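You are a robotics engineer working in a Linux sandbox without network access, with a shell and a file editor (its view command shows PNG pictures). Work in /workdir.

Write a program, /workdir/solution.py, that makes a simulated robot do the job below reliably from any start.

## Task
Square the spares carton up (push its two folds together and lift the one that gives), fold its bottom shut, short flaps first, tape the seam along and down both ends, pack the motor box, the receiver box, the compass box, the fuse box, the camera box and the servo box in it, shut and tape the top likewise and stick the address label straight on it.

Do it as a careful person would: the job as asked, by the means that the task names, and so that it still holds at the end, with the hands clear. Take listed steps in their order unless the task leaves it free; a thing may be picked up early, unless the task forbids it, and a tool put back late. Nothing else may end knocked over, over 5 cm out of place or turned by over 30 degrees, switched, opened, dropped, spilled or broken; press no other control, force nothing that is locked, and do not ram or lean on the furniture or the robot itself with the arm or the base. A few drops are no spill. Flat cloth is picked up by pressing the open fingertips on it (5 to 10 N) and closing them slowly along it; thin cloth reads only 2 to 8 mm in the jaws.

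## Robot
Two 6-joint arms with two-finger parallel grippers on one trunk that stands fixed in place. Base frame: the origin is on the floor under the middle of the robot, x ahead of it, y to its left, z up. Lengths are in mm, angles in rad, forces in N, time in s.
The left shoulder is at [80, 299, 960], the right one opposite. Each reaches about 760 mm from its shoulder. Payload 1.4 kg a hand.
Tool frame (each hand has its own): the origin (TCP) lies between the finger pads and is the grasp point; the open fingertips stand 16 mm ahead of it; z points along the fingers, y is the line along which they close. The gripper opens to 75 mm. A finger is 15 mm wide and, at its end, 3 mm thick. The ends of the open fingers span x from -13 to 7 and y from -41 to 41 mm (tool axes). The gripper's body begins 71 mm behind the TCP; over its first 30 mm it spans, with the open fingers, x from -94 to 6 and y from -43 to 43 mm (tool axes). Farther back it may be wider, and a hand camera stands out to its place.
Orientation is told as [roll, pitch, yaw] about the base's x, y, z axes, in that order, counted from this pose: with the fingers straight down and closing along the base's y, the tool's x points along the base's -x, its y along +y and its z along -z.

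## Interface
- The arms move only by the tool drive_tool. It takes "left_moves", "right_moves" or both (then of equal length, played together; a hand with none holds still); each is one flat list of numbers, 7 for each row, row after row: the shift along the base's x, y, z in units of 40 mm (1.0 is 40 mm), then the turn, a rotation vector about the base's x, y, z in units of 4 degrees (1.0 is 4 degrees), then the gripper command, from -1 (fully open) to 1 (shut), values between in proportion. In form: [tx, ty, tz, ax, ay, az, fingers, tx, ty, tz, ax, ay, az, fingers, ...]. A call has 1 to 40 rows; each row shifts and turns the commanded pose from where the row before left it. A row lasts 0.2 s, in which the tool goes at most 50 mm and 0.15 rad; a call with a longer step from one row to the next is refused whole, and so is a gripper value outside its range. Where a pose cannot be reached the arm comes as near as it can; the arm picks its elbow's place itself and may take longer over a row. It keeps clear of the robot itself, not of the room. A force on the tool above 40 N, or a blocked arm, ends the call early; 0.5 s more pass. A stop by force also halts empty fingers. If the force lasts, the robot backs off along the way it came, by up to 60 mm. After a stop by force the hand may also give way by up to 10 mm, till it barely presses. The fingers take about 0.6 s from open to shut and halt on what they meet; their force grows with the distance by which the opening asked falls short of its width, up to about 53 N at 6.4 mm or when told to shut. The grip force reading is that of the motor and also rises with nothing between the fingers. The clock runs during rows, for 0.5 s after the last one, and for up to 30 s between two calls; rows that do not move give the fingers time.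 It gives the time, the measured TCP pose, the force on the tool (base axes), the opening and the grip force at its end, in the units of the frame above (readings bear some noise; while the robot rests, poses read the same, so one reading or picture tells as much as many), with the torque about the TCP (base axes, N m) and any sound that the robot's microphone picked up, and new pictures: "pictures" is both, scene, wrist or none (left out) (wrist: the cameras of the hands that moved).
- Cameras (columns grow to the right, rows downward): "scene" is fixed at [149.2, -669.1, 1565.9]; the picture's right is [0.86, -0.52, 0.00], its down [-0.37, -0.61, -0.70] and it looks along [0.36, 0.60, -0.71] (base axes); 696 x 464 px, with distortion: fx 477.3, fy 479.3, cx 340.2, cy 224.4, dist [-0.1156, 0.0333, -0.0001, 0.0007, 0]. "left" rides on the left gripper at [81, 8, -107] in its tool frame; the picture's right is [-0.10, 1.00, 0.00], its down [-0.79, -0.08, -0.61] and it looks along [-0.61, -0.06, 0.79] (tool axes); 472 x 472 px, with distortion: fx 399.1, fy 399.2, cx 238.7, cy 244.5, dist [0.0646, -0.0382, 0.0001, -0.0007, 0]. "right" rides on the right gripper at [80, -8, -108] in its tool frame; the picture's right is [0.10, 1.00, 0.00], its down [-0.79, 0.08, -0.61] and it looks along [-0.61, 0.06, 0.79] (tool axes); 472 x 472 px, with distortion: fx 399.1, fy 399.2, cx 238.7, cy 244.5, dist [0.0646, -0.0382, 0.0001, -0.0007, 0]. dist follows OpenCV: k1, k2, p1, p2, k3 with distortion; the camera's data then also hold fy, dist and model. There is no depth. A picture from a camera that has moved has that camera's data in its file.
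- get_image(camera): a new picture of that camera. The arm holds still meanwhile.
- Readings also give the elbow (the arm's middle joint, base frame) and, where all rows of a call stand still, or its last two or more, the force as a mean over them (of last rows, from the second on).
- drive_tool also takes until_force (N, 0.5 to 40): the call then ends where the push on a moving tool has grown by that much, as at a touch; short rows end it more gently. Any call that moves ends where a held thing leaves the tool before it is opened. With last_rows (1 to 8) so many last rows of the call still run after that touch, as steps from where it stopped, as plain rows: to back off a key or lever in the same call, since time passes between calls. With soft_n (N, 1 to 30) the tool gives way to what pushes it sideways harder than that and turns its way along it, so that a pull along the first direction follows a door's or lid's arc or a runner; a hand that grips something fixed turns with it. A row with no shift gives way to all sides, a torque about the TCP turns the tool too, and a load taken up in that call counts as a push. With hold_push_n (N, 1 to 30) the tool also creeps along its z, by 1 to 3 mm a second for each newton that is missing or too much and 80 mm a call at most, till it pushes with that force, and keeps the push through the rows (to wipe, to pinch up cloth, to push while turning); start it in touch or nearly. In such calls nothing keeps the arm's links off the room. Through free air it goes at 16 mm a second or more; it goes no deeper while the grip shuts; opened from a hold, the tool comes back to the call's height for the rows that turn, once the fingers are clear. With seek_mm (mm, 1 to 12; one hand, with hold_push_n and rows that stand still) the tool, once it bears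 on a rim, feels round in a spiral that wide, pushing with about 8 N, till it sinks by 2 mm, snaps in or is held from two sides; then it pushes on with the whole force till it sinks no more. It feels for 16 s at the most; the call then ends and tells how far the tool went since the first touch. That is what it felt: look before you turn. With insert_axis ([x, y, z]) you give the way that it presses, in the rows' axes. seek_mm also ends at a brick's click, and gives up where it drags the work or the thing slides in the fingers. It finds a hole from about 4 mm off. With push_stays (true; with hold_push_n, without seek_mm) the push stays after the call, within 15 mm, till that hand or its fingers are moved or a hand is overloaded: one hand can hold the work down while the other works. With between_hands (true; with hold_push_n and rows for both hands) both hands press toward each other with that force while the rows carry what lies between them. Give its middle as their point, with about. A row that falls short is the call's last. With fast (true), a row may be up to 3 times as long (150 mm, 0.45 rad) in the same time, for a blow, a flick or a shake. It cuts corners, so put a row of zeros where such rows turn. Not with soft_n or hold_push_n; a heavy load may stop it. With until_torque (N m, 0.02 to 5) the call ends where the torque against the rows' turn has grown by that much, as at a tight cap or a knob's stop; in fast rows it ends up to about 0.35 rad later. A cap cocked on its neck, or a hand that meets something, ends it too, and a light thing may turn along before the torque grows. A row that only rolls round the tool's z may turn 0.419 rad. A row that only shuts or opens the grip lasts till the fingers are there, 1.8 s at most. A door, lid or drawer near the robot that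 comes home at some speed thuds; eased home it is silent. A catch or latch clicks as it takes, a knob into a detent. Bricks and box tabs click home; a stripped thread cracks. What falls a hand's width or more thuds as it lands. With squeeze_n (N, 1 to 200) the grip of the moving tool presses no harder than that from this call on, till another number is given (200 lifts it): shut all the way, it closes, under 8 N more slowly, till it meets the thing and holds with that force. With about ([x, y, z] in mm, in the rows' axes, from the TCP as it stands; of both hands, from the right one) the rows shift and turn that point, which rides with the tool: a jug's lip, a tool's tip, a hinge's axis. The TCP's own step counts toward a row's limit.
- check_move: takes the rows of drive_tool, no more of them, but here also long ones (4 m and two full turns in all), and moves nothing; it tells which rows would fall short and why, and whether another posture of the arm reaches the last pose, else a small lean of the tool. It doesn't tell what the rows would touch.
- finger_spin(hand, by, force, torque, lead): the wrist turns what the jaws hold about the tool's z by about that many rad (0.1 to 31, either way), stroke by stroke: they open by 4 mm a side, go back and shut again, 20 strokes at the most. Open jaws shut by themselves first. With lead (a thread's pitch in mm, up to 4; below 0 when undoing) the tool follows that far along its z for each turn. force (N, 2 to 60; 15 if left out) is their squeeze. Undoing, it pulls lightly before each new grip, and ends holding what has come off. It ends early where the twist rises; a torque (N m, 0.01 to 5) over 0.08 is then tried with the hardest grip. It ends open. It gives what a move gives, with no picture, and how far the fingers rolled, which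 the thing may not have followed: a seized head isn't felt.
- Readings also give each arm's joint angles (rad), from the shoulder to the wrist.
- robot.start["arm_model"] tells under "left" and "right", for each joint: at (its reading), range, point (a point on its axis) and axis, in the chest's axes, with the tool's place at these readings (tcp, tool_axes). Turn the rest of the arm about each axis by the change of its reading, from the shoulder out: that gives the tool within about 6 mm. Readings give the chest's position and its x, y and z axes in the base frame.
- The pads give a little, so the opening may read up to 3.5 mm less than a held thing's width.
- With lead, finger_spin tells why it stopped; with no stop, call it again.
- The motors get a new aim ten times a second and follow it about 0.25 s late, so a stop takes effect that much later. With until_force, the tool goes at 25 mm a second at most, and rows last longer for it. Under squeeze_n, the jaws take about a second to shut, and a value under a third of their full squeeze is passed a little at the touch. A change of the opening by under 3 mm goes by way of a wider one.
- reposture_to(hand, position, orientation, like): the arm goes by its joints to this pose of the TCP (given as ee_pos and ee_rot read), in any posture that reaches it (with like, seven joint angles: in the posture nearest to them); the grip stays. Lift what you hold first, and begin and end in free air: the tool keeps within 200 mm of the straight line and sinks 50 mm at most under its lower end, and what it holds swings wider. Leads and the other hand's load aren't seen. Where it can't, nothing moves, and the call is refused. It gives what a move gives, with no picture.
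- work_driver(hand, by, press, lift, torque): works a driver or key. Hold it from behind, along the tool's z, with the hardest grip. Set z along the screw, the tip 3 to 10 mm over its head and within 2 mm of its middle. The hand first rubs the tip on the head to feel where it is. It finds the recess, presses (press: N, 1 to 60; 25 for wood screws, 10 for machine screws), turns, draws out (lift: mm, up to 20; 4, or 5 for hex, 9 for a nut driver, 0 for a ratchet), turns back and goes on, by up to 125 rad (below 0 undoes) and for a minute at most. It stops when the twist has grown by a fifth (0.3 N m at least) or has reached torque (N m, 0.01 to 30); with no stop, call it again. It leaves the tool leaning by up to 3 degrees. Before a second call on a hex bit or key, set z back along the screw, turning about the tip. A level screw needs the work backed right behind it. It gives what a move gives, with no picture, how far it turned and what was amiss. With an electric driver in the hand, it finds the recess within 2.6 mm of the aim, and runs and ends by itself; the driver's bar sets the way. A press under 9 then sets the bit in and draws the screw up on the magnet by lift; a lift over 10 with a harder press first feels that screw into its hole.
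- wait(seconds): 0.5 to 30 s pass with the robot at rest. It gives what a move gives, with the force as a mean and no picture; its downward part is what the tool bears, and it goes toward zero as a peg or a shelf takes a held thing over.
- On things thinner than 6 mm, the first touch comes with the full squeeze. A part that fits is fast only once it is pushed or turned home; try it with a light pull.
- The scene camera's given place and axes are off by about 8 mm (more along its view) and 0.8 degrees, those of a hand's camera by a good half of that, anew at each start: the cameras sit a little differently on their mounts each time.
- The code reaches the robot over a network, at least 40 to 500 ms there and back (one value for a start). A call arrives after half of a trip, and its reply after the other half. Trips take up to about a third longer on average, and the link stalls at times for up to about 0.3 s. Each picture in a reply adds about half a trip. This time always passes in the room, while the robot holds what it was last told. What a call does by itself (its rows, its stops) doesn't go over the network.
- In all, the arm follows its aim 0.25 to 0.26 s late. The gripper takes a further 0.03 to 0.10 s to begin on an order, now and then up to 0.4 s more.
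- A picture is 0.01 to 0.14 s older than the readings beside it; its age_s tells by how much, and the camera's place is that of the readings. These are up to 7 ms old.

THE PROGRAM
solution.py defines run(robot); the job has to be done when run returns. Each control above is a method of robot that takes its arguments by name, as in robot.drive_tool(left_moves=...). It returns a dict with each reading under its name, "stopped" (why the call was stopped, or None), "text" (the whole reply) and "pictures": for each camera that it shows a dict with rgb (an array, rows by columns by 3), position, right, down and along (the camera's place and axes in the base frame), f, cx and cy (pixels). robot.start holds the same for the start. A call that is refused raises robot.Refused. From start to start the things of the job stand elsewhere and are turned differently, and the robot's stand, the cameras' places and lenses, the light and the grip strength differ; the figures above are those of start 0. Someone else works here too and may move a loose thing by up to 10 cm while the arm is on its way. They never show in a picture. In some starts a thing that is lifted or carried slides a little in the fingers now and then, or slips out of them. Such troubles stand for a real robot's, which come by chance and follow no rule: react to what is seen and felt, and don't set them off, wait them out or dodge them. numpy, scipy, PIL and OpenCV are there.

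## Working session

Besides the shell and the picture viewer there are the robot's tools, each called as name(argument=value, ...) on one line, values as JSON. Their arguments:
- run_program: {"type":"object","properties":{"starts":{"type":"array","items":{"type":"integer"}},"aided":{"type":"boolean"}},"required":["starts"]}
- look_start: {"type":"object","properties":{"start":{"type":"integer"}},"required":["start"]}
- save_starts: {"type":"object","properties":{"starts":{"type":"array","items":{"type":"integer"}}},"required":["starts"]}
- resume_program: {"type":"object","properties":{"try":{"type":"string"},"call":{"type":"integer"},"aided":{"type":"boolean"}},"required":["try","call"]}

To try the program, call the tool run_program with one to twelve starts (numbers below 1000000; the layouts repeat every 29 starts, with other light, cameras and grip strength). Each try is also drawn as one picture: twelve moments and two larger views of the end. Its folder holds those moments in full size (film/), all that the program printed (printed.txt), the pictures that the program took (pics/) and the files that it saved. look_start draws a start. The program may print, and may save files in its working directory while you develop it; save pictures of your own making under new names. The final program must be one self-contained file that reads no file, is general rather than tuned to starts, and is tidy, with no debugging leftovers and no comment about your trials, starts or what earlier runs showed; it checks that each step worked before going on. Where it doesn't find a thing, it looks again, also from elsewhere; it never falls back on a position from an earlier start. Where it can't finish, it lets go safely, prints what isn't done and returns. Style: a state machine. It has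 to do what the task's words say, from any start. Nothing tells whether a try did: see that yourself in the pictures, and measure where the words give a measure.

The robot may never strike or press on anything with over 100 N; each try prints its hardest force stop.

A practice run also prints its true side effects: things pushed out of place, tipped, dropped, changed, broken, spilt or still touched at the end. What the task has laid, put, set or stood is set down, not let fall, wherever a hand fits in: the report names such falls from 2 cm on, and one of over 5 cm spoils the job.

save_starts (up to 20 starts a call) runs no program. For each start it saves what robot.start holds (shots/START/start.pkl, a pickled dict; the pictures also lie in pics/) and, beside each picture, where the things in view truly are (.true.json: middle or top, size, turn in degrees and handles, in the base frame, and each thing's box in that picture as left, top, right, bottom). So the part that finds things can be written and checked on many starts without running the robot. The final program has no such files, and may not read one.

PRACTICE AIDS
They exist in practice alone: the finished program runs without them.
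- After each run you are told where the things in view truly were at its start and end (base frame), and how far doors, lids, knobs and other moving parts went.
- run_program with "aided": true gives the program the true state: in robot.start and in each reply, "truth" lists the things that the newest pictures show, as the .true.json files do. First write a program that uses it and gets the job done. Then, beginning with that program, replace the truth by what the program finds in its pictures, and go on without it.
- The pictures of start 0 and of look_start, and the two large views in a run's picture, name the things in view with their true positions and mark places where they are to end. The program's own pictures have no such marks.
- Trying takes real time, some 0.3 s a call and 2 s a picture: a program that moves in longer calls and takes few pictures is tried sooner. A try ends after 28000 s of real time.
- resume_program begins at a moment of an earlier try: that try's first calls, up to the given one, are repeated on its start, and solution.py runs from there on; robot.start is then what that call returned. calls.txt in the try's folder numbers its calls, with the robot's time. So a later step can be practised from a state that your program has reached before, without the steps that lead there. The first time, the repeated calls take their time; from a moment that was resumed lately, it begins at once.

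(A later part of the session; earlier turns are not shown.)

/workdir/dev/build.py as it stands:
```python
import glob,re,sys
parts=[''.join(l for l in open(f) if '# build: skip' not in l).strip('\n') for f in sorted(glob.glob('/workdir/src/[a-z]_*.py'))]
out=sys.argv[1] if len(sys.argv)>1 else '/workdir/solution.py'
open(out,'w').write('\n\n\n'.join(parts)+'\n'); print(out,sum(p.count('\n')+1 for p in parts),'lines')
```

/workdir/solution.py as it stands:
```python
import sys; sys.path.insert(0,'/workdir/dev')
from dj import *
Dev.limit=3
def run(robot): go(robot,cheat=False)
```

run_program(starts=[212,213,214,215,216,217,218,219,220,221], aided=true)

```text
start 212: the program ran to its end; ended at 1165 s after 678 calls; force stops 0; side effects: none; picture: runs/085_start212/film.png
truly, at the start (base frame, mm): spares carton middle [456.0, 120.0, 742.0], turned -60.0 degrees; motor box middle [700.0, 351.0, 759.0], turned -55.0 degrees; spares carton inside top [418.0, 97.0, 823.0], turned -60.0 degrees; receiver box middle [613.0, 397.0, 752.0], turned 20.0 degrees; compass box middle [702.0, 268.0, 754.0], turned -63.0 degrees; fuse box middle [352.0, 441.0, 753.0], turned 88.0 degrees; camera box middle [511.0, 344.0, 758.0], turned -123.0 degrees; servo box middle [565.0, 487.0, 754.0], turned 27.0 degrees; address label middle [591.0, -422.0, 815.0], turned -97.0 degrees; spares carton front bottom flap middle [377.0, 74.0, 742.0], turned to 0.0 degrees (shut 90.0, open 0.0); spares carton left bottom flap middle [366.0, 102.0, 748.0], turned to 0.0 degrees (shut 90.0, open 0.0); spares carton back bottom flap middle [458.0, -65.0, 751.0], turned to 0.0 degrees (shut 90.0, open 0.0); spares carton right bottom flap middle [476.0, -89.0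, 745.0], turned to -0.0 degrees (shut 90.0, open 0.0); spares carton left wall middle [441.0, 146.0, 748.0], turned to 2.0 degrees (shut 90.0, open 0.0); spares carton back wall middle [537.0, -19.0, 751.0], turned to 178.0 degrees (shut 90.0, open 0.0); spares carton left top flap middle [517.0, 190.0, 748.0], turned to 0.0 degrees (shut 90.0, open 0.0)
truly, at the end (base frame, mm): spares carton middle [531.0, 22.0, 792.0], turned -100.0 degrees; address label middle [416.0, 22.0, 845.0], turned -9.0 degrees; spares carton left wall middle [469.0, 143.0, 792.0], turned to 87.7 degrees (shut 90.0, open 0.0); spares carton left top flap middle [463.0, 103.0, 836.0], turned to 93.9 degrees (shut 90.0, open 0.0); red tape gun middle [507.0, -220.0, 769.0], turned 10.0 degrees; label feeder middle [617.0, -425.0, 777.0], turned -97.0 degrees; spares carton back top flap middle [409.0, 36.0, 843.0], turned to 90.2 degrees (shut 90.0, open 0.0); spares carton right wall middle [432.0, -78.0, 792.0], turned to 87.7 degrees (shut 90.0, open 0.0); spares carton back wall middle [369.0, 43.0, 792.0], turned to 92.3 degrees (shut 90.0, open 0.0); spares carton right top flap middle [437.0, -37.0, 836.0], turned to 94.2 degrees (shut 90.0, open 0.0)
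truly, parts that move: spares carton front bottom flap turns from 90 (shut) to 0 (open) degrees: 0 at the start, 0 to 90.4 on the way, 90 at the end; spares carton left bottom flap turns from 90 (shut) to 0 (open) degrees: 0 at the start, 0 to 172 on the way, 89.8 at the end; spares carton back bottom flap turns from 90 (shut) to 0 (open) degrees: 0 at the start, 0 to 90.4 on the way, 90 at the end; spares carton right bottom flap turns from 90 (shut) to 0 (open) degrees: -0 at the start, -0 to 172 on the way, 89.7 at the end; spares carton left wall turns from 90 (shut) to 0 (open) degrees: 2 at the start, 2 to 135 on the way, 87.7 at the end; spares carton back wall turns from 90 (shut) to 0 (open) degrees: 178 at the start, 45 to 178 on the way, 92.3 at the end; spares carton left top flap turns from 90 (shut) to 0 (open) degrees: 0 at the start, -111.5 to 172 on the way, 93.9 at the end; spares carton front top flap turns from 90 (shut) to 0 (open) degrees: 0 at the start, -2.1 to 90.4 on the way, 90.3 at the end
pack: a move ended early: stopped in row 12 (left hand): the held thing left the tool; the commanded pose is now the measured one

start 213: the program ran to its end; ended at 1124 s after 643 calls; force stops 0; side effects: none; picture: runs/085_start213/film.png
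truly, at the start (base frame, mm): spares carton middle [454.0, 188.0, 742.0], turned -99.0 degrees; motor box middle [496.0, 417.0, 759.0], turned 139.0 degrees; spares carton inside top [410.0, 194.0, 823.0], turned -99.0 degrees; receiver box middle [373.0, 515.0, 752.0], turned -72.0 degrees; compass box middle [631.0, 140.0, 754.0], turned 4.0 degrees; fuse box middle [616.0, 417.0, 753.0], turned -108.0 degrees; camera box middle [294.0, 386.0, 758.0], turned 146.0 degrees; servo box middle [489.0, 516.0, 754.0], turned 79.0 degrees; spares carton back bottom flap middle [339.0, 43.0, 751.0], turned to 0.0 degrees (shut 90.0, open 0.0); spares carton back wall middle [430.0, 29.0, 751.0], turned to 178.0 degrees (shut 90.0, open 0.0); spares carton front bottom flap middle [363.0, 201.0, 742.0], turned to 0.0 degrees (shut 90.0, open 0.0); spares carton left bottom flap middle [372.0, 230.0, 748.0], turned to 0.0 degrees (shut 90.0, open 0.0); spares carton back top flap middle [520.0, 16.0, 751.0], turned to 0.0 degrees (shut 90.0, open 0.0); spares carton left wall middle [458.0, 217.0, 748.0], turned to 2.0 degrees (shut 90.0, open 0.0); red tape gun middle [452.0, -221.0, 769.0], turned 10.0 degrees; spares carton front top flap middle [544.0, 174.0, 742.0], turned to 0.0 degrees (shut 90.0, open 0.0)
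truly, at the end (base frame, mm): spares carton middle [527.0, 16.0, 792.0], turned -106.0 degrees; address label middle [415.0, 31.0, 845.0], turned -16.0 degrees; red tape gun middle [446.0, -222.0, 769.0], turned 10.0 degrees; label feeder middle [569.0, -392.0, 777.0], turned -88.0 degrees; spares carton left wall middle [478.0, 143.0, 792.0], turned to 87.7 degrees (shut 90.0, open 0.0); spares carton left top flap middle [468.0, 104.0, 836.0], turned to 94.1 degrees (shut 90.0, open 0.0); spares carton back top flap middle [407.0, 44.0, 843.0], turned to 90.2 degrees (shut 90.0, open 0.0); spares carton back wall middle [368.0, 55.0, 792.0], turned to 92.3 degrees (shut 90.0, open 0.0); spares carton right wall middle [417.0, -72.0, 792.0], turned to 87.7 degrees (shut 90.0, open 0.0); spares carton right top flap middle [427.0, -33.0, 835.0], turned to 95.3 degrees (shut 90.0, open 0.0)
truly, parts that move: spares carton back bottom flap turns from 90 (shut) to 0 (open) degrees: 0 at the start, -1.4 to 90.4 on the way, 90 at the end; spares carton back wall turns from 90 (shut) to 0 (open) degrees: 178 at the start, 45 to 178 on the way, 92.3 at the end; spares carton front bottom flap turns from 90 (shut) to 0 (open) degrees: 0 at the start, -1.5 to 90.4 on the way, 90 at the end; spares carton left bottom flap turns from 90 (shut) to 0 (open) degrees: 0 at the start, 0 to 172 on the way, 89.8 at the end; spares carton back top flap turns from 90 (shut) to 0 (open) degrees: 0 at the start, 0 to 90.4 on the way, 90.2 at the end; spares carton left wall turns from 90 (shut) to 0 (open) degrees: 2 at the start, 2 to 135 on the way, 87.7 at the end; spares carton front top flap turns from 90 (shut) to 0 (open) degrees: 0 at the start, 0 to 90.4 on the way, 90.3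 at the end; spares carton left top flap turns from 90 (shut) to 0 (open) degrees: 0 at the start, -112 to 172 on the way, 94.1 at the end
pack: the fuse box sits badly in the jaws

start 214: the program ran to its end; ended at 1199 s after 650 calls; force stops 0; side effects: none; picture: runs/085_start214/film.png
truly, at the start (base frame, mm): spares carton middle [488.0, 155.0, 742.0], turned -90.0 degrees; motor box middle [469.0, 342.0, 759.0], turned 169.0 degrees; spares carton inside top [443.0, 155.0, 823.0], turned -90.0 degrees; receiver box middle [561.0, 350.0, 752.0], turned 129.0 degrees; compass box middle [661.0, 206.0, 754.0], turned 66.0 degrees; fuse box middle [648.0, 340.0, 753.0], turned 51.0 degrees; camera box middle [560.0, 538.0, 758.0], turned 141.0 degrees; servo box middle [481.0, 447.0, 754.0], turned -62.0 degrees; address label middle [573.0, -380.0, 815.0], turned -90.0 degrees; spares carton back bottom flap middle [397.0, -5.0, 751.0], turned to 0.0 degrees (shut 90.0, open 0.0); spares carton right bottom flap middle [401.0, -35.0, 745.0], turned to -0.0 degrees (shut 90.0, open 0.0); spares carton left bottom flap middle [400.0, 185.0, 748.0], turned to 0.0 degrees (shut 90.0, open 0.0); spares carton front bottom flap middle [397.0, 155.0, 742.0], turned to 0.0 degrees (shut 90.0, open 0.0); spares carton back wall middle [488.0, -5.0, 751.0], turned to 178.0 degrees (shut 90.0, open 0.0); spares carton left wall middle [488.0, 185.0, 748.0], turned to 2.0 degrees (shut 90.0, open 0.0); spares carton right wall middle [488.0, -35.0, 745.0], turned to 2.0 degrees (shut 90.0, open 0.0)
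truly, at the end (base frame, mm): spares carton middle [535.0, 28.0, 792.0], turned -99.0 degrees; address label middle [421.0, 28.0, 845.0], turned -9.0 degrees; spares carton left wall middle [471.0, 149.0, 792.0], turned to 87.7 degrees (shut 90.0, open 0.0); red tape gun middle [503.0, -221.0, 769.0], turned 10.0 degrees; spares carton left top flap middle [467.0, 108.0, 836.0], turned to 94.4 degrees (shut 90.0, open 0.0); label feeder middle [599.0, -380.0, 777.0], turned -90.0 degrees; spares carton right wall middle [437.0, -72.0, 792.0], turned to 87.7 degrees (shut 90.0, open 0.0); spares carton back top flap middle [413.0, 41.0, 843.0], turned to 90.2 degrees (shut 90.0, open 0.0); spares carton back wall middle [373.0, 48.0, 792.0], turned to 92.3 degrees (shut 90.0, open 0.0); spares carton right top flap middle [441.0, -32.0, 836.0], turned to 94.9 degrees (shut 90.0, open 0.0)
truly, parts that move: spares carton back bottom flap turns from 90 (shut) to 0 (open) degrees: 0 at the start, 0 to 90.4 on the way, 90 at the end; spares carton right bottom flap turns from 90 (shut) to 0 (open) degrees: -0 at the start, -0 to 172 on the way, 89.7 at the end; spares carton left bottom flap turns from 90 (shut) to 0 (open) degrees: 0 at the start, 0 to 172 on the way, 89.7 at the end; spares carton front bottom flap turns from 90 (shut) to 0 (open) degrees: 0 at the start, 0 to 90.4 on the way, 90 at the end; spares carton back wall turns from 90 (shut) to 0 (open) degrees: 178 at the start, 45 to 178 on the way, 92.3 at the end; spares carton left wall turns from 90 (shut) to 0 (open) degrees: 2 at the start, 2 to 135 on the way, 87.7 at the end; spares carton right wall turns from 90 (shut) to 0 (open) degrees: 2 at the start, 2 to 135 on the way, 87.7 at the end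; spares carton left top flap turns from 90 (shut) to 0 (open) degrees: 0 at the start, -114.6 to 172 on the way, 94.4 at the end
pack: a move ended early: stopped in row 5 (left hand): the held thing left the tool; the commanded pose is now the measured one

start 215: the program ran to its end; ended at 1289 s after 622 calls; force stops 0; side effects: none; picture: runs/085_start215/film.png
truly, at the start (base frame, mm): spares carton middle [514.0, 153.0, 742.0], turned -102.0 degrees; motor box middle [547.0, 406.0, 759.0], turned 29.0 degrees; spares carton inside top [470.0, 162.0, 823.0], turned -102.0 degrees; receiver box middle [464.0, 451.0, 752.0], turned -100.0 degrees; compass box middle [501.0, 323.0, 754.0], turned 129.0 degrees; fuse box middle [712.0, 104.0, 753.0], turned 113.0 degrees; camera box middle [700.0, 355.0, 758.0], turned -82.0 degrees; servo box middle [630.0, 488.0, 754.0], turned -67.0 degrees; address label middle [629.0, -458.0, 815.0], turned -110.0 degrees; spares carton back bottom flap middle [392.0, 15.0, 751.0], turned to 0.0 degrees (shut 90.0, open 0.0); spares carton right bottom flap middle [389.0, -15.0, 745.0], turned to -0.0 degrees (shut 90.0, open 0.0); spares carton back wall middle [481.0, -3.0, 751.0], turned to 178.0 degrees (shut 90.0, open 0.0); spares carton right wall middle [475.0, -33.0, 745.0], turned to 2.0 degrees (shut 90.0, open 0.0); spares carton left bottom flap middle [435.0, 201.0, 748.0], turned to 0.0 degrees (shut 90.0, open 0.0); spares carton front bottom flap middle [425.0, 172.0, 742.0], turned to 0.0 degrees (shut 90.0, open 0.0); spares carton left wall middle [520.0, 183.0, 748.0], turned to 2.0 degrees (shut 90.0, open 0.0)
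truly, at the end (base frame, mm): spares carton middle [539.0, 22.0, 792.0], turned -97.0 degrees; address label middle [421.0, 19.0, 847.0], turned -7.0 degrees; spares carton left wall middle [471.0, 141.0, 792.0], turned to 88.4 degrees (shut 90.0, open 0.0); spares carton left top flap middle [467.0, 100.0, 835.0], turned to 95.3 degrees (shut 90.0, open 0.0); red tape gun middle [551.0, -271.0, 769.0], turned 10.0 degrees; spares carton back top flap middle [417.0, 32.0, 843.0], turned to 90.4 degrees (shut 90.0, open 0.0); spares carton right wall middle [444.0, -81.0, 792.0], turned to 88.4 degrees (shut 90.0, open 0.0); spares carton back wall middle [376.0, 37.0, 792.0], turned to 91.6 degrees (shut 90.0, open 0.0); spares carton right top flap middle [448.0, -41.0, 834.0], turned to 96.9 degrees (shut 90.0, open 0.0); label feeder middle [654.0, -467.0, 777.0], turned -110.0 degrees
truly, parts that move: spares carton back bottom flap turns from 90 (shut) to 0 (open) degrees: 0 at the start, 0 to 90.5 on the way, 90 at the end; spares carton right bottom flap turns from 90 (shut) to 0 (open) degrees: -0 at the start, -0 to 172 on the way, 89.8 at the end; spares carton back wall turns from 90 (shut) to 0 (open) degrees: 178 at the start, 45 to 178 on the way, 91.6 at the end; spares carton right wall turns from 90 (shut) to 0 (open) degrees: 2 at the start, 2 to 135 on the way, 88.4 at the end; spares carton left bottom flap turns from 90 (shut) to 0 (open) degrees: 0 at the start, 0 to 172 on the way, 89.8 at the end; spares carton front bottom flap turns from 90 (shut) to 0 (open) degrees: 0 at the start, 0 to 90.6 on the way, 90.3 at the end; spares carton left wall turns from 90 (shut) to 0 (open) degrees: 2 at the start, 2 to 135 on the way, 88.4 at the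 end; spares carton left top flap turns from 90 (shut) to 0 (open) degrees: 0 at the start, -114.5 to 172 on the way, 95.3 at the end

start 216: the program ran to its end; ended at 1268 s after 654 calls; force stops 0; side effects: none; picture: runs/085_start216/film.png
truly, at the start (base frame, mm): spares carton middle [388.0, 55.0, 742.0], turned -90.0 degrees; motor box middle [482.0, 271.0, 759.0], turned 174.0 degrees; spares carton inside top [343.0, 55.0, 823.0], turned -90.0 degrees; receiver box middle [401.0, 418.0, 752.0], turned 80.0 degrees; compass box middle [283.0, 333.0, 754.0], turned 94.0 degrees; fuse box middle [575.0, 170.0, 753.0], turned -13.0 degrees; camera box middle [575.0, 35.0, 758.0], turned -144.0 degrees; servo box middle [490.0, 413.0, 754.0], turned -66.0 degrees; address label middle [473.0, -480.0, 815.0], turned -90.0 degrees; spares carton back bottom flap middle [297.0, -105.0, 751.0], turned to 0.0 degrees (shut 90.0, open 0.0); spares carton front bottom flap middle [297.0, 55.0, 742.0], turned to 0.0 degrees (shut 90.0, open 0.0); spares carton right bottom flap middle [301.0, -135.0, 745.0], turned to -0.0 degrees (shut 90.0, open 0.0); spares carton left bottom flap middle [301.0, 85.0, 748.0], turned to 0.0 degrees (shut 90.0, open 0.0); spares carton back wall middle [388.0, -105.0, 751.0], turned to 178.0 degrees (shut 90.0, open 0.0); spares carton right wall middle [388.0, -135.0, 745.0], turned to 2.0 degrees (shut 90.0, open 0.0); spares carton left wall middle [388.0, 85.0, 748.0], turned to 2.0 degrees (shut 90.0, open 0.0)
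truly, at the end (base frame, mm): spares carton middle [524.0, 21.0, 792.0], turned -104.0 degrees; address label middle [412.0, 28.0, 846.0], turned -15.0 degrees; red tape gun middle [403.0, -321.0, 769.0], turned 10.0 degrees; label feeder middle [499.0, -480.0, 777.0], turned -90.0 degrees; spares carton left wall middle [471.0, 147.0, 792.0], turned to 87.7 degrees (shut 90.0, open 0.0); spares carton left top flap middle [462.0, 107.0, 836.0], turned to 94.6 degrees (shut 90.0, open 0.0); spares carton back top flap middle [403.0, 45.0, 843.0], turned to 90.2 degrees (shut 90.0, open 0.0); spares carton back wall middle [364.0, 55.0, 792.0], turned to 92.3 degrees (shut 90.0, open 0.0); spares carton right wall middle [416.0, -70.0, 792.0], turned to 87.7 degrees (shut 90.0, open 0.0); spares carton right top flap middle [425.0, -31.0, 836.0], turned to 95.1 degrees (shut 90.0, open 0.0)
truly, parts that move: spares carton back bottom flap turns from 90 (shut) to 0 (open) degrees: 0 at the start, -0.5 to 90.4 on the way, 90 at the end; spares carton front bottom flap turns from 90 (shut) to 0 (open) degrees: 0 at the start, -0.4 to 90.4 on the way, 90 at the end; spares carton right bottom flap turns from 90 (shut) to 0 (open) degrees: -0 at the start, -1.5 to 172 on the way, 89.7 at the end; spares carton left bottom flap turns from 90 (shut) to 0 (open) degrees: 0 at the start, 0 to 172 on the way, 89.7 at the end; spares carton back wall turns from 90 (shut) to 0 (open) degrees: 178 at the start, 45 to 178 on the way, 92.3 at the end; spares carton right wall turns from 90 (shut) to 0 (open) degrees: 2 at the start, 2 to 135 on the way, 87.7 at the end; spares carton left wall turns from 90 (shut) to 0 (open) degrees: 2 at the start, 2 to 135 on the way, 87.7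 at the end; spares carton left top flap turns from 90 (shut) to 0 (open) degrees: 0 at the start, -114.2 to 172 on the way, 94.6 at the end
stand_carton: the carton does not look as it should

start 217: the program ran to its end; ended at 1224 s after 627 calls; force stops 0; side effects: none; picture: runs/085_start217/film.png
truly, at the start (base frame, mm): spares carton middle [388.0, 82.0, 742.0], turned -100.0 degrees; motor box middle [289.0, 247.0, 759.0], turned 22.0 degrees; spares carton inside top [344.0, 89.0, 823.0], turned -100.0 degrees; receiver box middle [377.0, 482.0, 752.0], turned 98.0 degrees; compass box middle [436.0, 308.0, 754.0], turned -144.0 degrees; fuse box middle [344.0, 348.0, 753.0], turned 164.0 degrees; camera box middle [574.0, 257.0, 758.0], turned -140.0 degrees; servo box middle [486.0, 475.0, 754.0], turned -32.0 degrees; address label middle [432.0, -447.0, 815.0], turned -88.0 degrees; spares carton back bottom flap middle [271.0, -60.0, 751.0], turned to 0.0 degrees (shut 90.0, open 0.0); spares carton back wall middle [361.0, -76.0, 751.0], turned to 178.0 degrees (shut 90.0, open 0.0); spares carton front bottom flap middle [298.0, 97.0, 742.0], turned to 0.0 degrees (shut 90.0, open 0.0); spares carton left bottom flap middle [307.0, 126.0, 748.0], turned to 0.0 degrees (shut 90.0, open 0.0); spares carton left wall middle [393.0, 112.0, 748.0], turned to 2.0 degrees (shut 90.0, open 0.0); spares carton back top flap middle [451.0, -91.0, 751.0], turned to 0.0 degrees (shut 90.0, open 0.0); spares carton front top flap middle [478.0, 67.0, 742.0], turned to 0.0 degrees (shut 90.0, open 0.0)
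truly, at the end (base frame, mm): spares carton middle [519.0, 20.0, 792.0], turned -101.0 degrees; address label middle [406.0, 18.0, 845.0], turned -10.0 degrees; label feeder middle [458.0, -446.0, 777.0], turned -88.0 degrees; red tape gun middle [406.0, -270.0, 769.0], turned 10.0 degrees; spares carton left wall middle [458.0, 142.0, 792.0], turned to 87.7 degrees (shut 90.0, open 0.0); spares carton left top flap middle [452.0, 102.0, 836.0], turned to 94.2 degrees (shut 90.0, open 0.0); spares carton right wall middle [417.0, -78.0, 792.0], turned to 87.7 degrees (shut 90.0, open 0.0); spares carton back top flap middle [397.0, 36.0, 843.0], turned to 90.2 degrees (shut 90.0, open 0.0); spares carton back wall middle [357.0, 44.0, 792.0], turned to 92.3 degrees (shut 90.0, open 0.0); spares carton right top flap middle [423.0, -38.0, 836.0], turned to 94.4 degrees (shut 90.0, open 0.0); spares carton left bottom flap middle [452.0, 102.0, 745.0], turned to 89.7 degrees (shut 90.0, open 0.0)
truly, parts that move: spares carton back bottom flap turns from 90 (shut) to 0 (open) degrees: 0 at the start, 0 to 90.4 on the way, 90 at the end; spares carton back wall turns from 90 (shut) to 0 (open) degrees: 178 at the start, 45 to 178 on the way, 92.3 at the end; spares carton front bottom flap turns from 90 (shut) to 0 (open) degrees: 0 at the start, 0 to 90.5 on the way, 90 at the end; spares carton left bottom flap turns from 90 (shut) to 0 (open) degrees: 0 at the start, 0 to 172 on the way, 89.7 at the end; spares carton left wall turns from 90 (shut) to 0 (open) degrees: 2 at the start, 2 to 135 on the way, 87.7 at the end; spares carton back top flap turns from 90 (shut) to 0 (open) degrees: 0 at the start, 0 to 90.4 on the way, 90.2 at the end; spares carton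 front top flap turns from 90 (shut) to 0 (open) degrees: 0 at the start, 0 to 90.4 on the way, 90.3 at the end; spares carton left top flap turns from 90 (shut) to 0 (open) degrees: 0 at the start, -114.6 to 172 on the way, 94.2 at the end

start 218: the program ran to its end; ended at 1106 s after 629 calls; force stops 0; side effects: none; picture: runs/085_start218/film.png
truly, at the start (base frame, mm): spares carton middle [431.0, 83.0, 742.0], turned -106.0 degrees; motor box middle [283.0, 259.0, 759.0], turned 150.0 degrees; spares carton inside top [388.0, 95.0, 823.0], turned -106.0 degrees; receiver box middle [453.0, 293.0, 752.0], turned -73.0 degrees; compass box middle [368.0, 317.0, 754.0], turned 54.0 degrees; fuse box middle [360.0, 486.0, 753.0], turned -89.0 degrees; camera box middle [589.0, 234.0, 758.0], turned 50.0 degrees; servo box middle [565.0, 358.0, 754.0], turned -114.0 degrees; address label middle [512.0, -509.0, 815.0], turned -92.0 degrees; spares carton back bottom flap middle [299.0, -45.0, 751.0], turned to 0.0 degrees (shut 90.0, open 0.0); spares carton right bottom flap middle [294.0, -75.0, 745.0], turned to -0.0 degrees (shut 90.0, open 0.0); spares carton left bottom flap middle [355.0, 136.0, 748.0], turned to 0.0 degrees (shut 90.0, open 0.0); spares carton back wall middle [387.0, -71.0, 751.0], turned to 178.0 degrees (shut 90.0, open 0.0); spares carton front bottom flap middle [343.0, 108.0, 742.0], turned to 0.0 degrees (shut 90.0, open 0.0); spares carton right wall middle [378.0, -100.0, 745.0], turned to 2.0 degrees (shut 90.0, open 0.0); spares carton left wall middle [439.0, 112.0, 748.0], turned to 2.0 degrees (shut 90.0, open 0.0)
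truly, at the end (base frame, mm): spares carton middle [522.0, 20.0, 792.0], turned -94.0 degrees; address label middle [405.0, 10.0, 845.0], turned -5.0 degrees; red tape gun middle [449.0, -322.0, 769.0], turned 9.0 degrees; label feeder middle [538.0, -510.0, 777.0], turned -92.0 degrees; spares carton left wall middle [449.0, 135.0, 792.0], turned to 87.6 degrees (shut 90.0, open 0.0); spares carton left top flap middle [447.0, 94.0, 836.0], turned to 93.8 degrees (shut 90.0, open 0.0); spares carton right wall middle [431.0, -88.0, 792.0], turned to 87.6 degrees (shut 90.0, open 0.0); spares carton back top flap middle [399.0, 23.0, 843.0], turned to 90.2 degrees (shut 90.0, open 0.0); spares carton right top flap middle [433.0, -48.0, 836.0], turned to 94.0 degrees (shut 90.0, open 0.0); spares carton back wall middle [358.0, 27.0, 792.0], turned to 92.4 degrees (shut 90.0, open 0.0)
truly, parts that move: spares carton back bottom flap turns from 90 (shut) to 0 (open) degrees: 0 at the start, -0.3 to 90.4 on the way, 90 at the end; spares carton right bottom flap turns from 90 (shut) to 0 (open) degrees: -0 at the start, -0.1 to 172 on the way, 89.7 at the end; spares carton left bottom flap turns from 90 (shut) to 0 (open) degrees: 0 at the start, 0 to 172 on the way, 89.8 at the end; spares carton back wall turns from 90 (shut) to 0 (open) degrees: 178 at the start, 45 to 178 on the way, 92.4 at the end; spares carton front bottom flap turns from 90 (shut) to 0 (open) degrees: 0 at the start, 0 to 90.4 on the way, 90 at the end; spares carton right wall turns from 90 (shut) to 0 (open) degrees: 2 at the start, 2 to 135 on the way, 87.6 at the end; spares carton left wall turns from 90 (shut) to 0 (open) degrees: 2 at the start, 2 to 135 on the way, 87.6 at the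 end; spares carton left top flap turns from 90 (shut) to 0 (open) degrees: 0 at the start, -114 to 172 on the way, 93.8 at the end

start 219: the program ran to its end; ended at 1117 s after 646 calls; force stops 0; side effects: none; picture: runs/085_start219/film.png
truly, at the start (base frame, mm): spares carton middle [478.0, 4.0, 742.0], turned -91.0 degrees; motor box middle [453.0, 282.0, 759.0], turned -61.0 degrees; spares carton inside top [434.0, 4.0, 823.0], turned -91.0 degrees; receiver box middle [367.0, 335.0, 752.0], turned 23.0 degrees; compass box middle [697.0, 340.0, 754.0], turned -107.0 degrees; fuse box middle [541.0, 243.0, 753.0], turned 46.0 degrees; camera box middle [484.0, 429.0, 758.0], turned 114.0 degrees; servo box middle [647.0, 205.0, 754.0], turned -122.0 degrees; address label middle [483.0, -576.0, 815.0], turned -93.0 degrees; spares carton front bottom flap middle [387.0, 5.0, 742.0], turned to 0.0 degrees (shut 90.0, open 0.0); spares carton left bottom flap middle [391.0, 35.0, 748.0], turned to 0.0 degrees (shut 90.0, open 0.0); spares carton back bottom flap middle [385.0, -155.0, 751.0], turned to 0.0 degrees (shut 90.0, open 0.0); spares carton right bottom flap middle [388.0, -185.0, 745.0], turned to -0.0 degrees (shut 90.0, open 0.0); spares carton left wall middle [479.0, 34.0, 748.0], turned to 2.0 degrees (shut 90.0, open 0.0); spares carton back wall middle [476.0, -156.0, 751.0], turned to 178.0 degrees (shut 90.0, open 0.0); spares carton left top flap middle [566.0, 33.0, 748.0], turned to 0.0 degrees (shut 90.0, open 0.0)
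truly, at the end (base frame, mm): spares carton middle [527.0, 27.0, 792.0], turned -96.0 degrees; address label middle [415.0, 17.0, 845.0], turned -7.0 degrees; red tape gun middle [502.0, -369.0, 769.0], turned 10.0 degrees; label feeder middle [508.0, -578.0, 777.0], turned -93.0 degrees; spares carton left wall middle [458.0, 144.0, 792.0], turned to 87.7 degrees (shut 90.0, open 0.0); spares carton left top flap middle [455.0, 103.0, 836.0], turned to 94.2 degrees (shut 90.0, open 0.0); spares carton right wall middle [433.0, -78.0, 792.0], turned to 87.7 degrees (shut 90.0, open 0.0); spares carton back top flap middle [405.0, 34.0, 843.0], turned to 90.2 degrees (shut 90.0, open 0.0); spares carton back wall middle [364.0, 39.0, 792.0], turned to 92.3 degrees (shut 90.0, open 0.0); spares carton right top flap middle [436.0, -38.0, 837.0], turned to 93.6 degrees (shut 90.0, open 0.0)
truly, parts that move: spares carton front bottom flap turns from 90 (shut) to 0 (open) degrees: 0 at the start, -0.2 to 90.4 on the way, 90 at the end; spares carton left bottom flap turns from 90 (shut) to 0 (open) degrees: 0 at the start, 0 to 172 on the way, 89.8 at the end; spares carton back bottom flap turns from 90 (shut) to 0 (open) degrees: 0 at the start, -0.5 to 90.4 on the way, 90 at the end; spares carton right bottom flap turns from 90 (shut) to 0 (open) degrees: -0 at the start, -0.1 to 171.4 on the way, 89.7 at the end; spares carton left wall turns from 90 (shut) to 0 (open) degrees: 2 at the start, 2 to 135 on the way, 87.7 at the end; spares carton back wall turns from 90 (shut) to 0 (open) degrees: 178 at the start, 45 to 178 on the way, 92.3 at the end; spares carton left top flap turns from 90 (shut) to 0 (open) degrees: 0 at the start, -112.7 to 172 on the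 way, 94.2 at the end; spares carton front top flap turns from 90 (shut) to 0 (open) degrees: 0 at the start, -2 to 90.4 on the way, 90.3 at the end

start 220: the program ran to its end; ended at 1200 s after 619 calls; force stops 0; side effects: none; picture: runs/085_start220/film.png
truly, at the start (base frame, mm): spares carton middle [398.0, 206.0, 742.0], turned -67.0 degrees; motor box middle [344.0, 455.0, 759.0], turned 1.0 degrees; spares carton inside top [357.0, 188.0, 823.0], turned -67.0 degrees; receiver box middle [267.0, 528.0, 752.0], turned 140.0 degrees; compass box middle [512.0, 532.0, 754.0], turned -45.0 degrees; fuse box middle [422.0, 396.0, 753.0], turned 7.0 degrees; camera box middle [569.0, 263.0, 758.0], turned -133.0 degrees; servo box middle [595.0, 365.0, 754.0], turned -16.0 degrees; address label middle [387.0, -388.0, 815.0], turned -86.0 degrees; spares carton back bottom flap middle [376.0, 23.0, 751.0], turned to 0.0 degrees (shut 90.0, open 0.0); spares carton front bottom flap middle [314.0, 170.0, 742.0], turned to 0.0 degrees (shut 90.0, open 0.0); spares carton left bottom flap middle [306.0, 200.0, 748.0], turned to 0.0 degrees (shut 90.0, open 0.0); spares carton back wall middle [460.0, 58.0, 751.0], turned to 178.0 degrees (shut 90.0, open 0.0); spares carton left wall middle [386.0, 233.0, 748.0], turned to 2.0 degrees (shut 90.0, open 0.0); red tape gun middle [402.0, -221.0, 769.0], turned 10.0 degrees; spares carton back top flap middle [544.0, 94.0, 751.0], turned to 0.0 degrees (shut 90.0, open 0.0)
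truly, at the end (base frame, mm): spares carton middle [533.0, 14.0, 792.0], turned -109.0 degrees; address label middle [419.0, 32.0, 845.0], turned -20.0 degrees; label feeder middle [413.0, -386.0, 777.0], turned -86.0 degrees; red tape gun middle [399.0, -222.0, 769.0], turned 9.0 degrees; spares carton left wall middle [490.0, 143.0, 792.0], turned to 87.8 degrees (shut 90.0, open 0.0); spares carton left top flap middle [479.0, 104.0, 836.0], turned to 94.4 degrees (shut 90.0, open 0.0); spares carton back top flap middle [415.0, 47.0, 843.0], turned to 90.2 degrees (shut 90.0, open 0.0); spares carton back wall middle [376.0, 60.0, 792.0], turned to 92.2 degrees (shut 90.0, open 0.0); spares carton right wall middle [419.0, -69.0, 792.0], turned to 87.8 degrees (shut 90.0, open 0.0); spares carton right top flap middle [431.0, -30.0, 835.0], turned to 95.6 degrees (shut 90.0, open 0.0)
truly, parts that move: spares carton back bottom flap turns from 90 (shut) to 0 (open) degrees: 0 at the start, -0.8 to 90.4 on the way, 90 at the end; spares carton front bottom flap turns from 90 (shut) to 0 (open) degrees: 0 at the start, 0 to 90.5 on the way, 90 at the end; spares carton left bottom flap turns from 90 (shut) to 0 (open) degrees: 0 at the start, 0 to 172 on the way, 89.8 at the end; spares carton back wall turns from 90 (shut) to 0 (open) degrees: 178 at the start, 45 to 178 on the way, 92.2 at the end; spares carton left wall turns from 90 (shut) to 0 (open) degrees: 2 at the start, 2 to 135 on the way, 87.8 at the end; spares carton back top flap turns from 90 (shut) to 0 (open) degrees: 0 at the start, 0 to 90.5 on the way, 90.2 at the end; spares carton left top flap turns from 90 (shut) to 0 (open) degrees: 0 at the start, -113.5 to 172 on the way, 94.4 at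 the end; spares carton front top flap turns from 90 (shut) to 0 (open) degrees: 0 at the start, 0 to 90.4 on the way, 90.3 at the end

start 221: the program ran to its end; ended at 1369 s after 759 calls; force stops 0; side effects: none; picture: runs/085_start221/film.png
truly, at the start (base frame, mm): spares carton middle [449.0, 7.0, 742.0], turned -79.0 degrees; motor box middle [567.0, 178.0, 759.0], turned -46.0 degrees; spares carton inside top [406.0, -1.0, 823.0], turned -79.0 degrees; receiver box middle [579.0, 368.0, 752.0], turned -130.0 degrees; compass box middle [369.0, 176.0, 754.0], turned -71.0 degrees; fuse box middle [451.0, 269.0, 753.0], turned 109.0 degrees; camera box middle [370.0, 287.0, 758.0], turned 43.0 degrees; servo box middle [656.0, 233.0, 754.0], turned -177.0 degrees; address label middle [458.0, -548.0, 815.0], turned -99.0 degrees; spares carton back bottom flap middle [389.0, -167.0, 751.0], turned to 0.0 degrees (shut 90.0, open 0.0); spares carton front bottom flap middle [360.0, -10.0, 742.0], turned to 0.0 degrees (shut 90.0, open 0.0); spares carton right bottom flap middle [399.0, -196.0, 745.0], turned to -0.0 degrees (shut 90.0, open 0.0); spares carton left bottom flap middle [358.0, 20.0, 748.0], turned to 0.0 degrees (shut 90.0, open 0.0); spares carton back wall middle [479.0, -150.0, 751.0], turned to 178.0 degrees (shut 90.0, open 0.0); spares carton right wall middle [485.0, -180.0, 745.0], turned to 2.0 degrees (shut 90.0, open 0.0); spares carton left wall middle [444.0, 37.0, 748.0], turned to 2.0 degrees (shut 90.0, open 0.0)
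truly, at the end (base frame, mm): spares carton middle [534.0, 17.0, 792.0], turned -103.0 degrees; address label middle [421.0, 19.0, 845.0], turned -15.0 degrees; label feeder middle [484.0, -552.0, 777.0], turned -99.0 degrees; red tape gun middle [500.0, -370.0, 769.0], turned 10.0 degrees; spares carton left wall middle [478.0, 141.0, 792.0], turned to 87.7 degrees (shut 90.0, open 0.0); spares carton left top flap middle [471.0, 101.0, 836.0], turned to 94.3 degrees (shut 90.0, open 0.0); spares carton right wall middle [429.0, -77.0, 792.0], turned to 87.7 degrees (shut 90.0, open 0.0); spares carton back top flap middle [413.0, 38.0, 843.0], turned to 90.2 degrees (shut 90.0, open 0.0); spares carton back wall middle [373.0, 47.0, 792.0], turned to 92.3 degrees (shut 90.0, open 0.0); spares carton right top flap middle [437.0, -38.0, 836.0], turned to 94.7 degrees (shut 90.0, open 0.0)
truly, parts that move: spares carton back bottom flap turns from 90 (shut) to 0 (open) degrees: 0 at the start, -0.9 to 90.4 on the way, 90 at the end; spares carton front bottom flap turns from 90 (shut) to 0 (open) degrees: 0 at the start, 0 to 90.4 on the way, 90 at the end; spares carton right bottom flap turns from 90 (shut) to 0 (open) degrees: -0 at the start, -0.4 to 172 on the way, 89.7 at the end; spares carton left bottom flap turns from 90 (shut) to 0 (open) degrees: 0 at the start, 0 to 172 on the way, 89.8 at the end; spares carton back wall turns from 90 (shut) to 0 (open) degrees: 178 at the start, 45 to 178 on the way, 92.3 at the end; spares carton right wall turns from 90 (shut) to 0 (open) degrees: 2 at the start, 2 to 135 on the way, 87.7 at the end; spares carton left wall turns from 90 (shut) to 0 (open) degrees: 2 at the start, 2 to 135 on the way, 87.7 at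 the end; spares carton left top flap turns from 90 (shut) to 0 (open) degrees: 0 at the start, -112.4 to 172 on the way, 94.3 at the end
peel_label: the feeder is not to be seen
check_label: the carton does not look as it should
```

```bash
cd /workdir; ls; wc -l src/*; python3 dev/build.py; wc -l solution.py; ls runs | tail -30
```

```text
dev
log.txt
old
pics
runs
shots
solution.py
solution_060.py
solution_062.py
solution_075.py
src
src_051
src_052
src_057
src_059
src_060
src_062
src_075
src_079
src_085
start0
v
      0 src/__pycache__
    497 src/a_core.py
    173 src/b_things.py
    316 src/c_sight.py
    291 src/d_bench.py
    786 src/e_job.py
   2063 total
/workdir/solution.py 2051 lines
2059 solution.py
075_start198
075_start201
076_start198
077_start198
078_start174
079_start202
079_start203
079_start204
079_start205
079_start206
079_start207
079_start208
079_start209
079_start210
079_start211
080_start190
081_start190
082_start190
083_start190
084_start190
085_start212
085_start213
085_start214
085_start215
085_start216
085_start217
085_start218
085_start219
085_start220
085_start221wc: src/__pycache__: Is a directory
```

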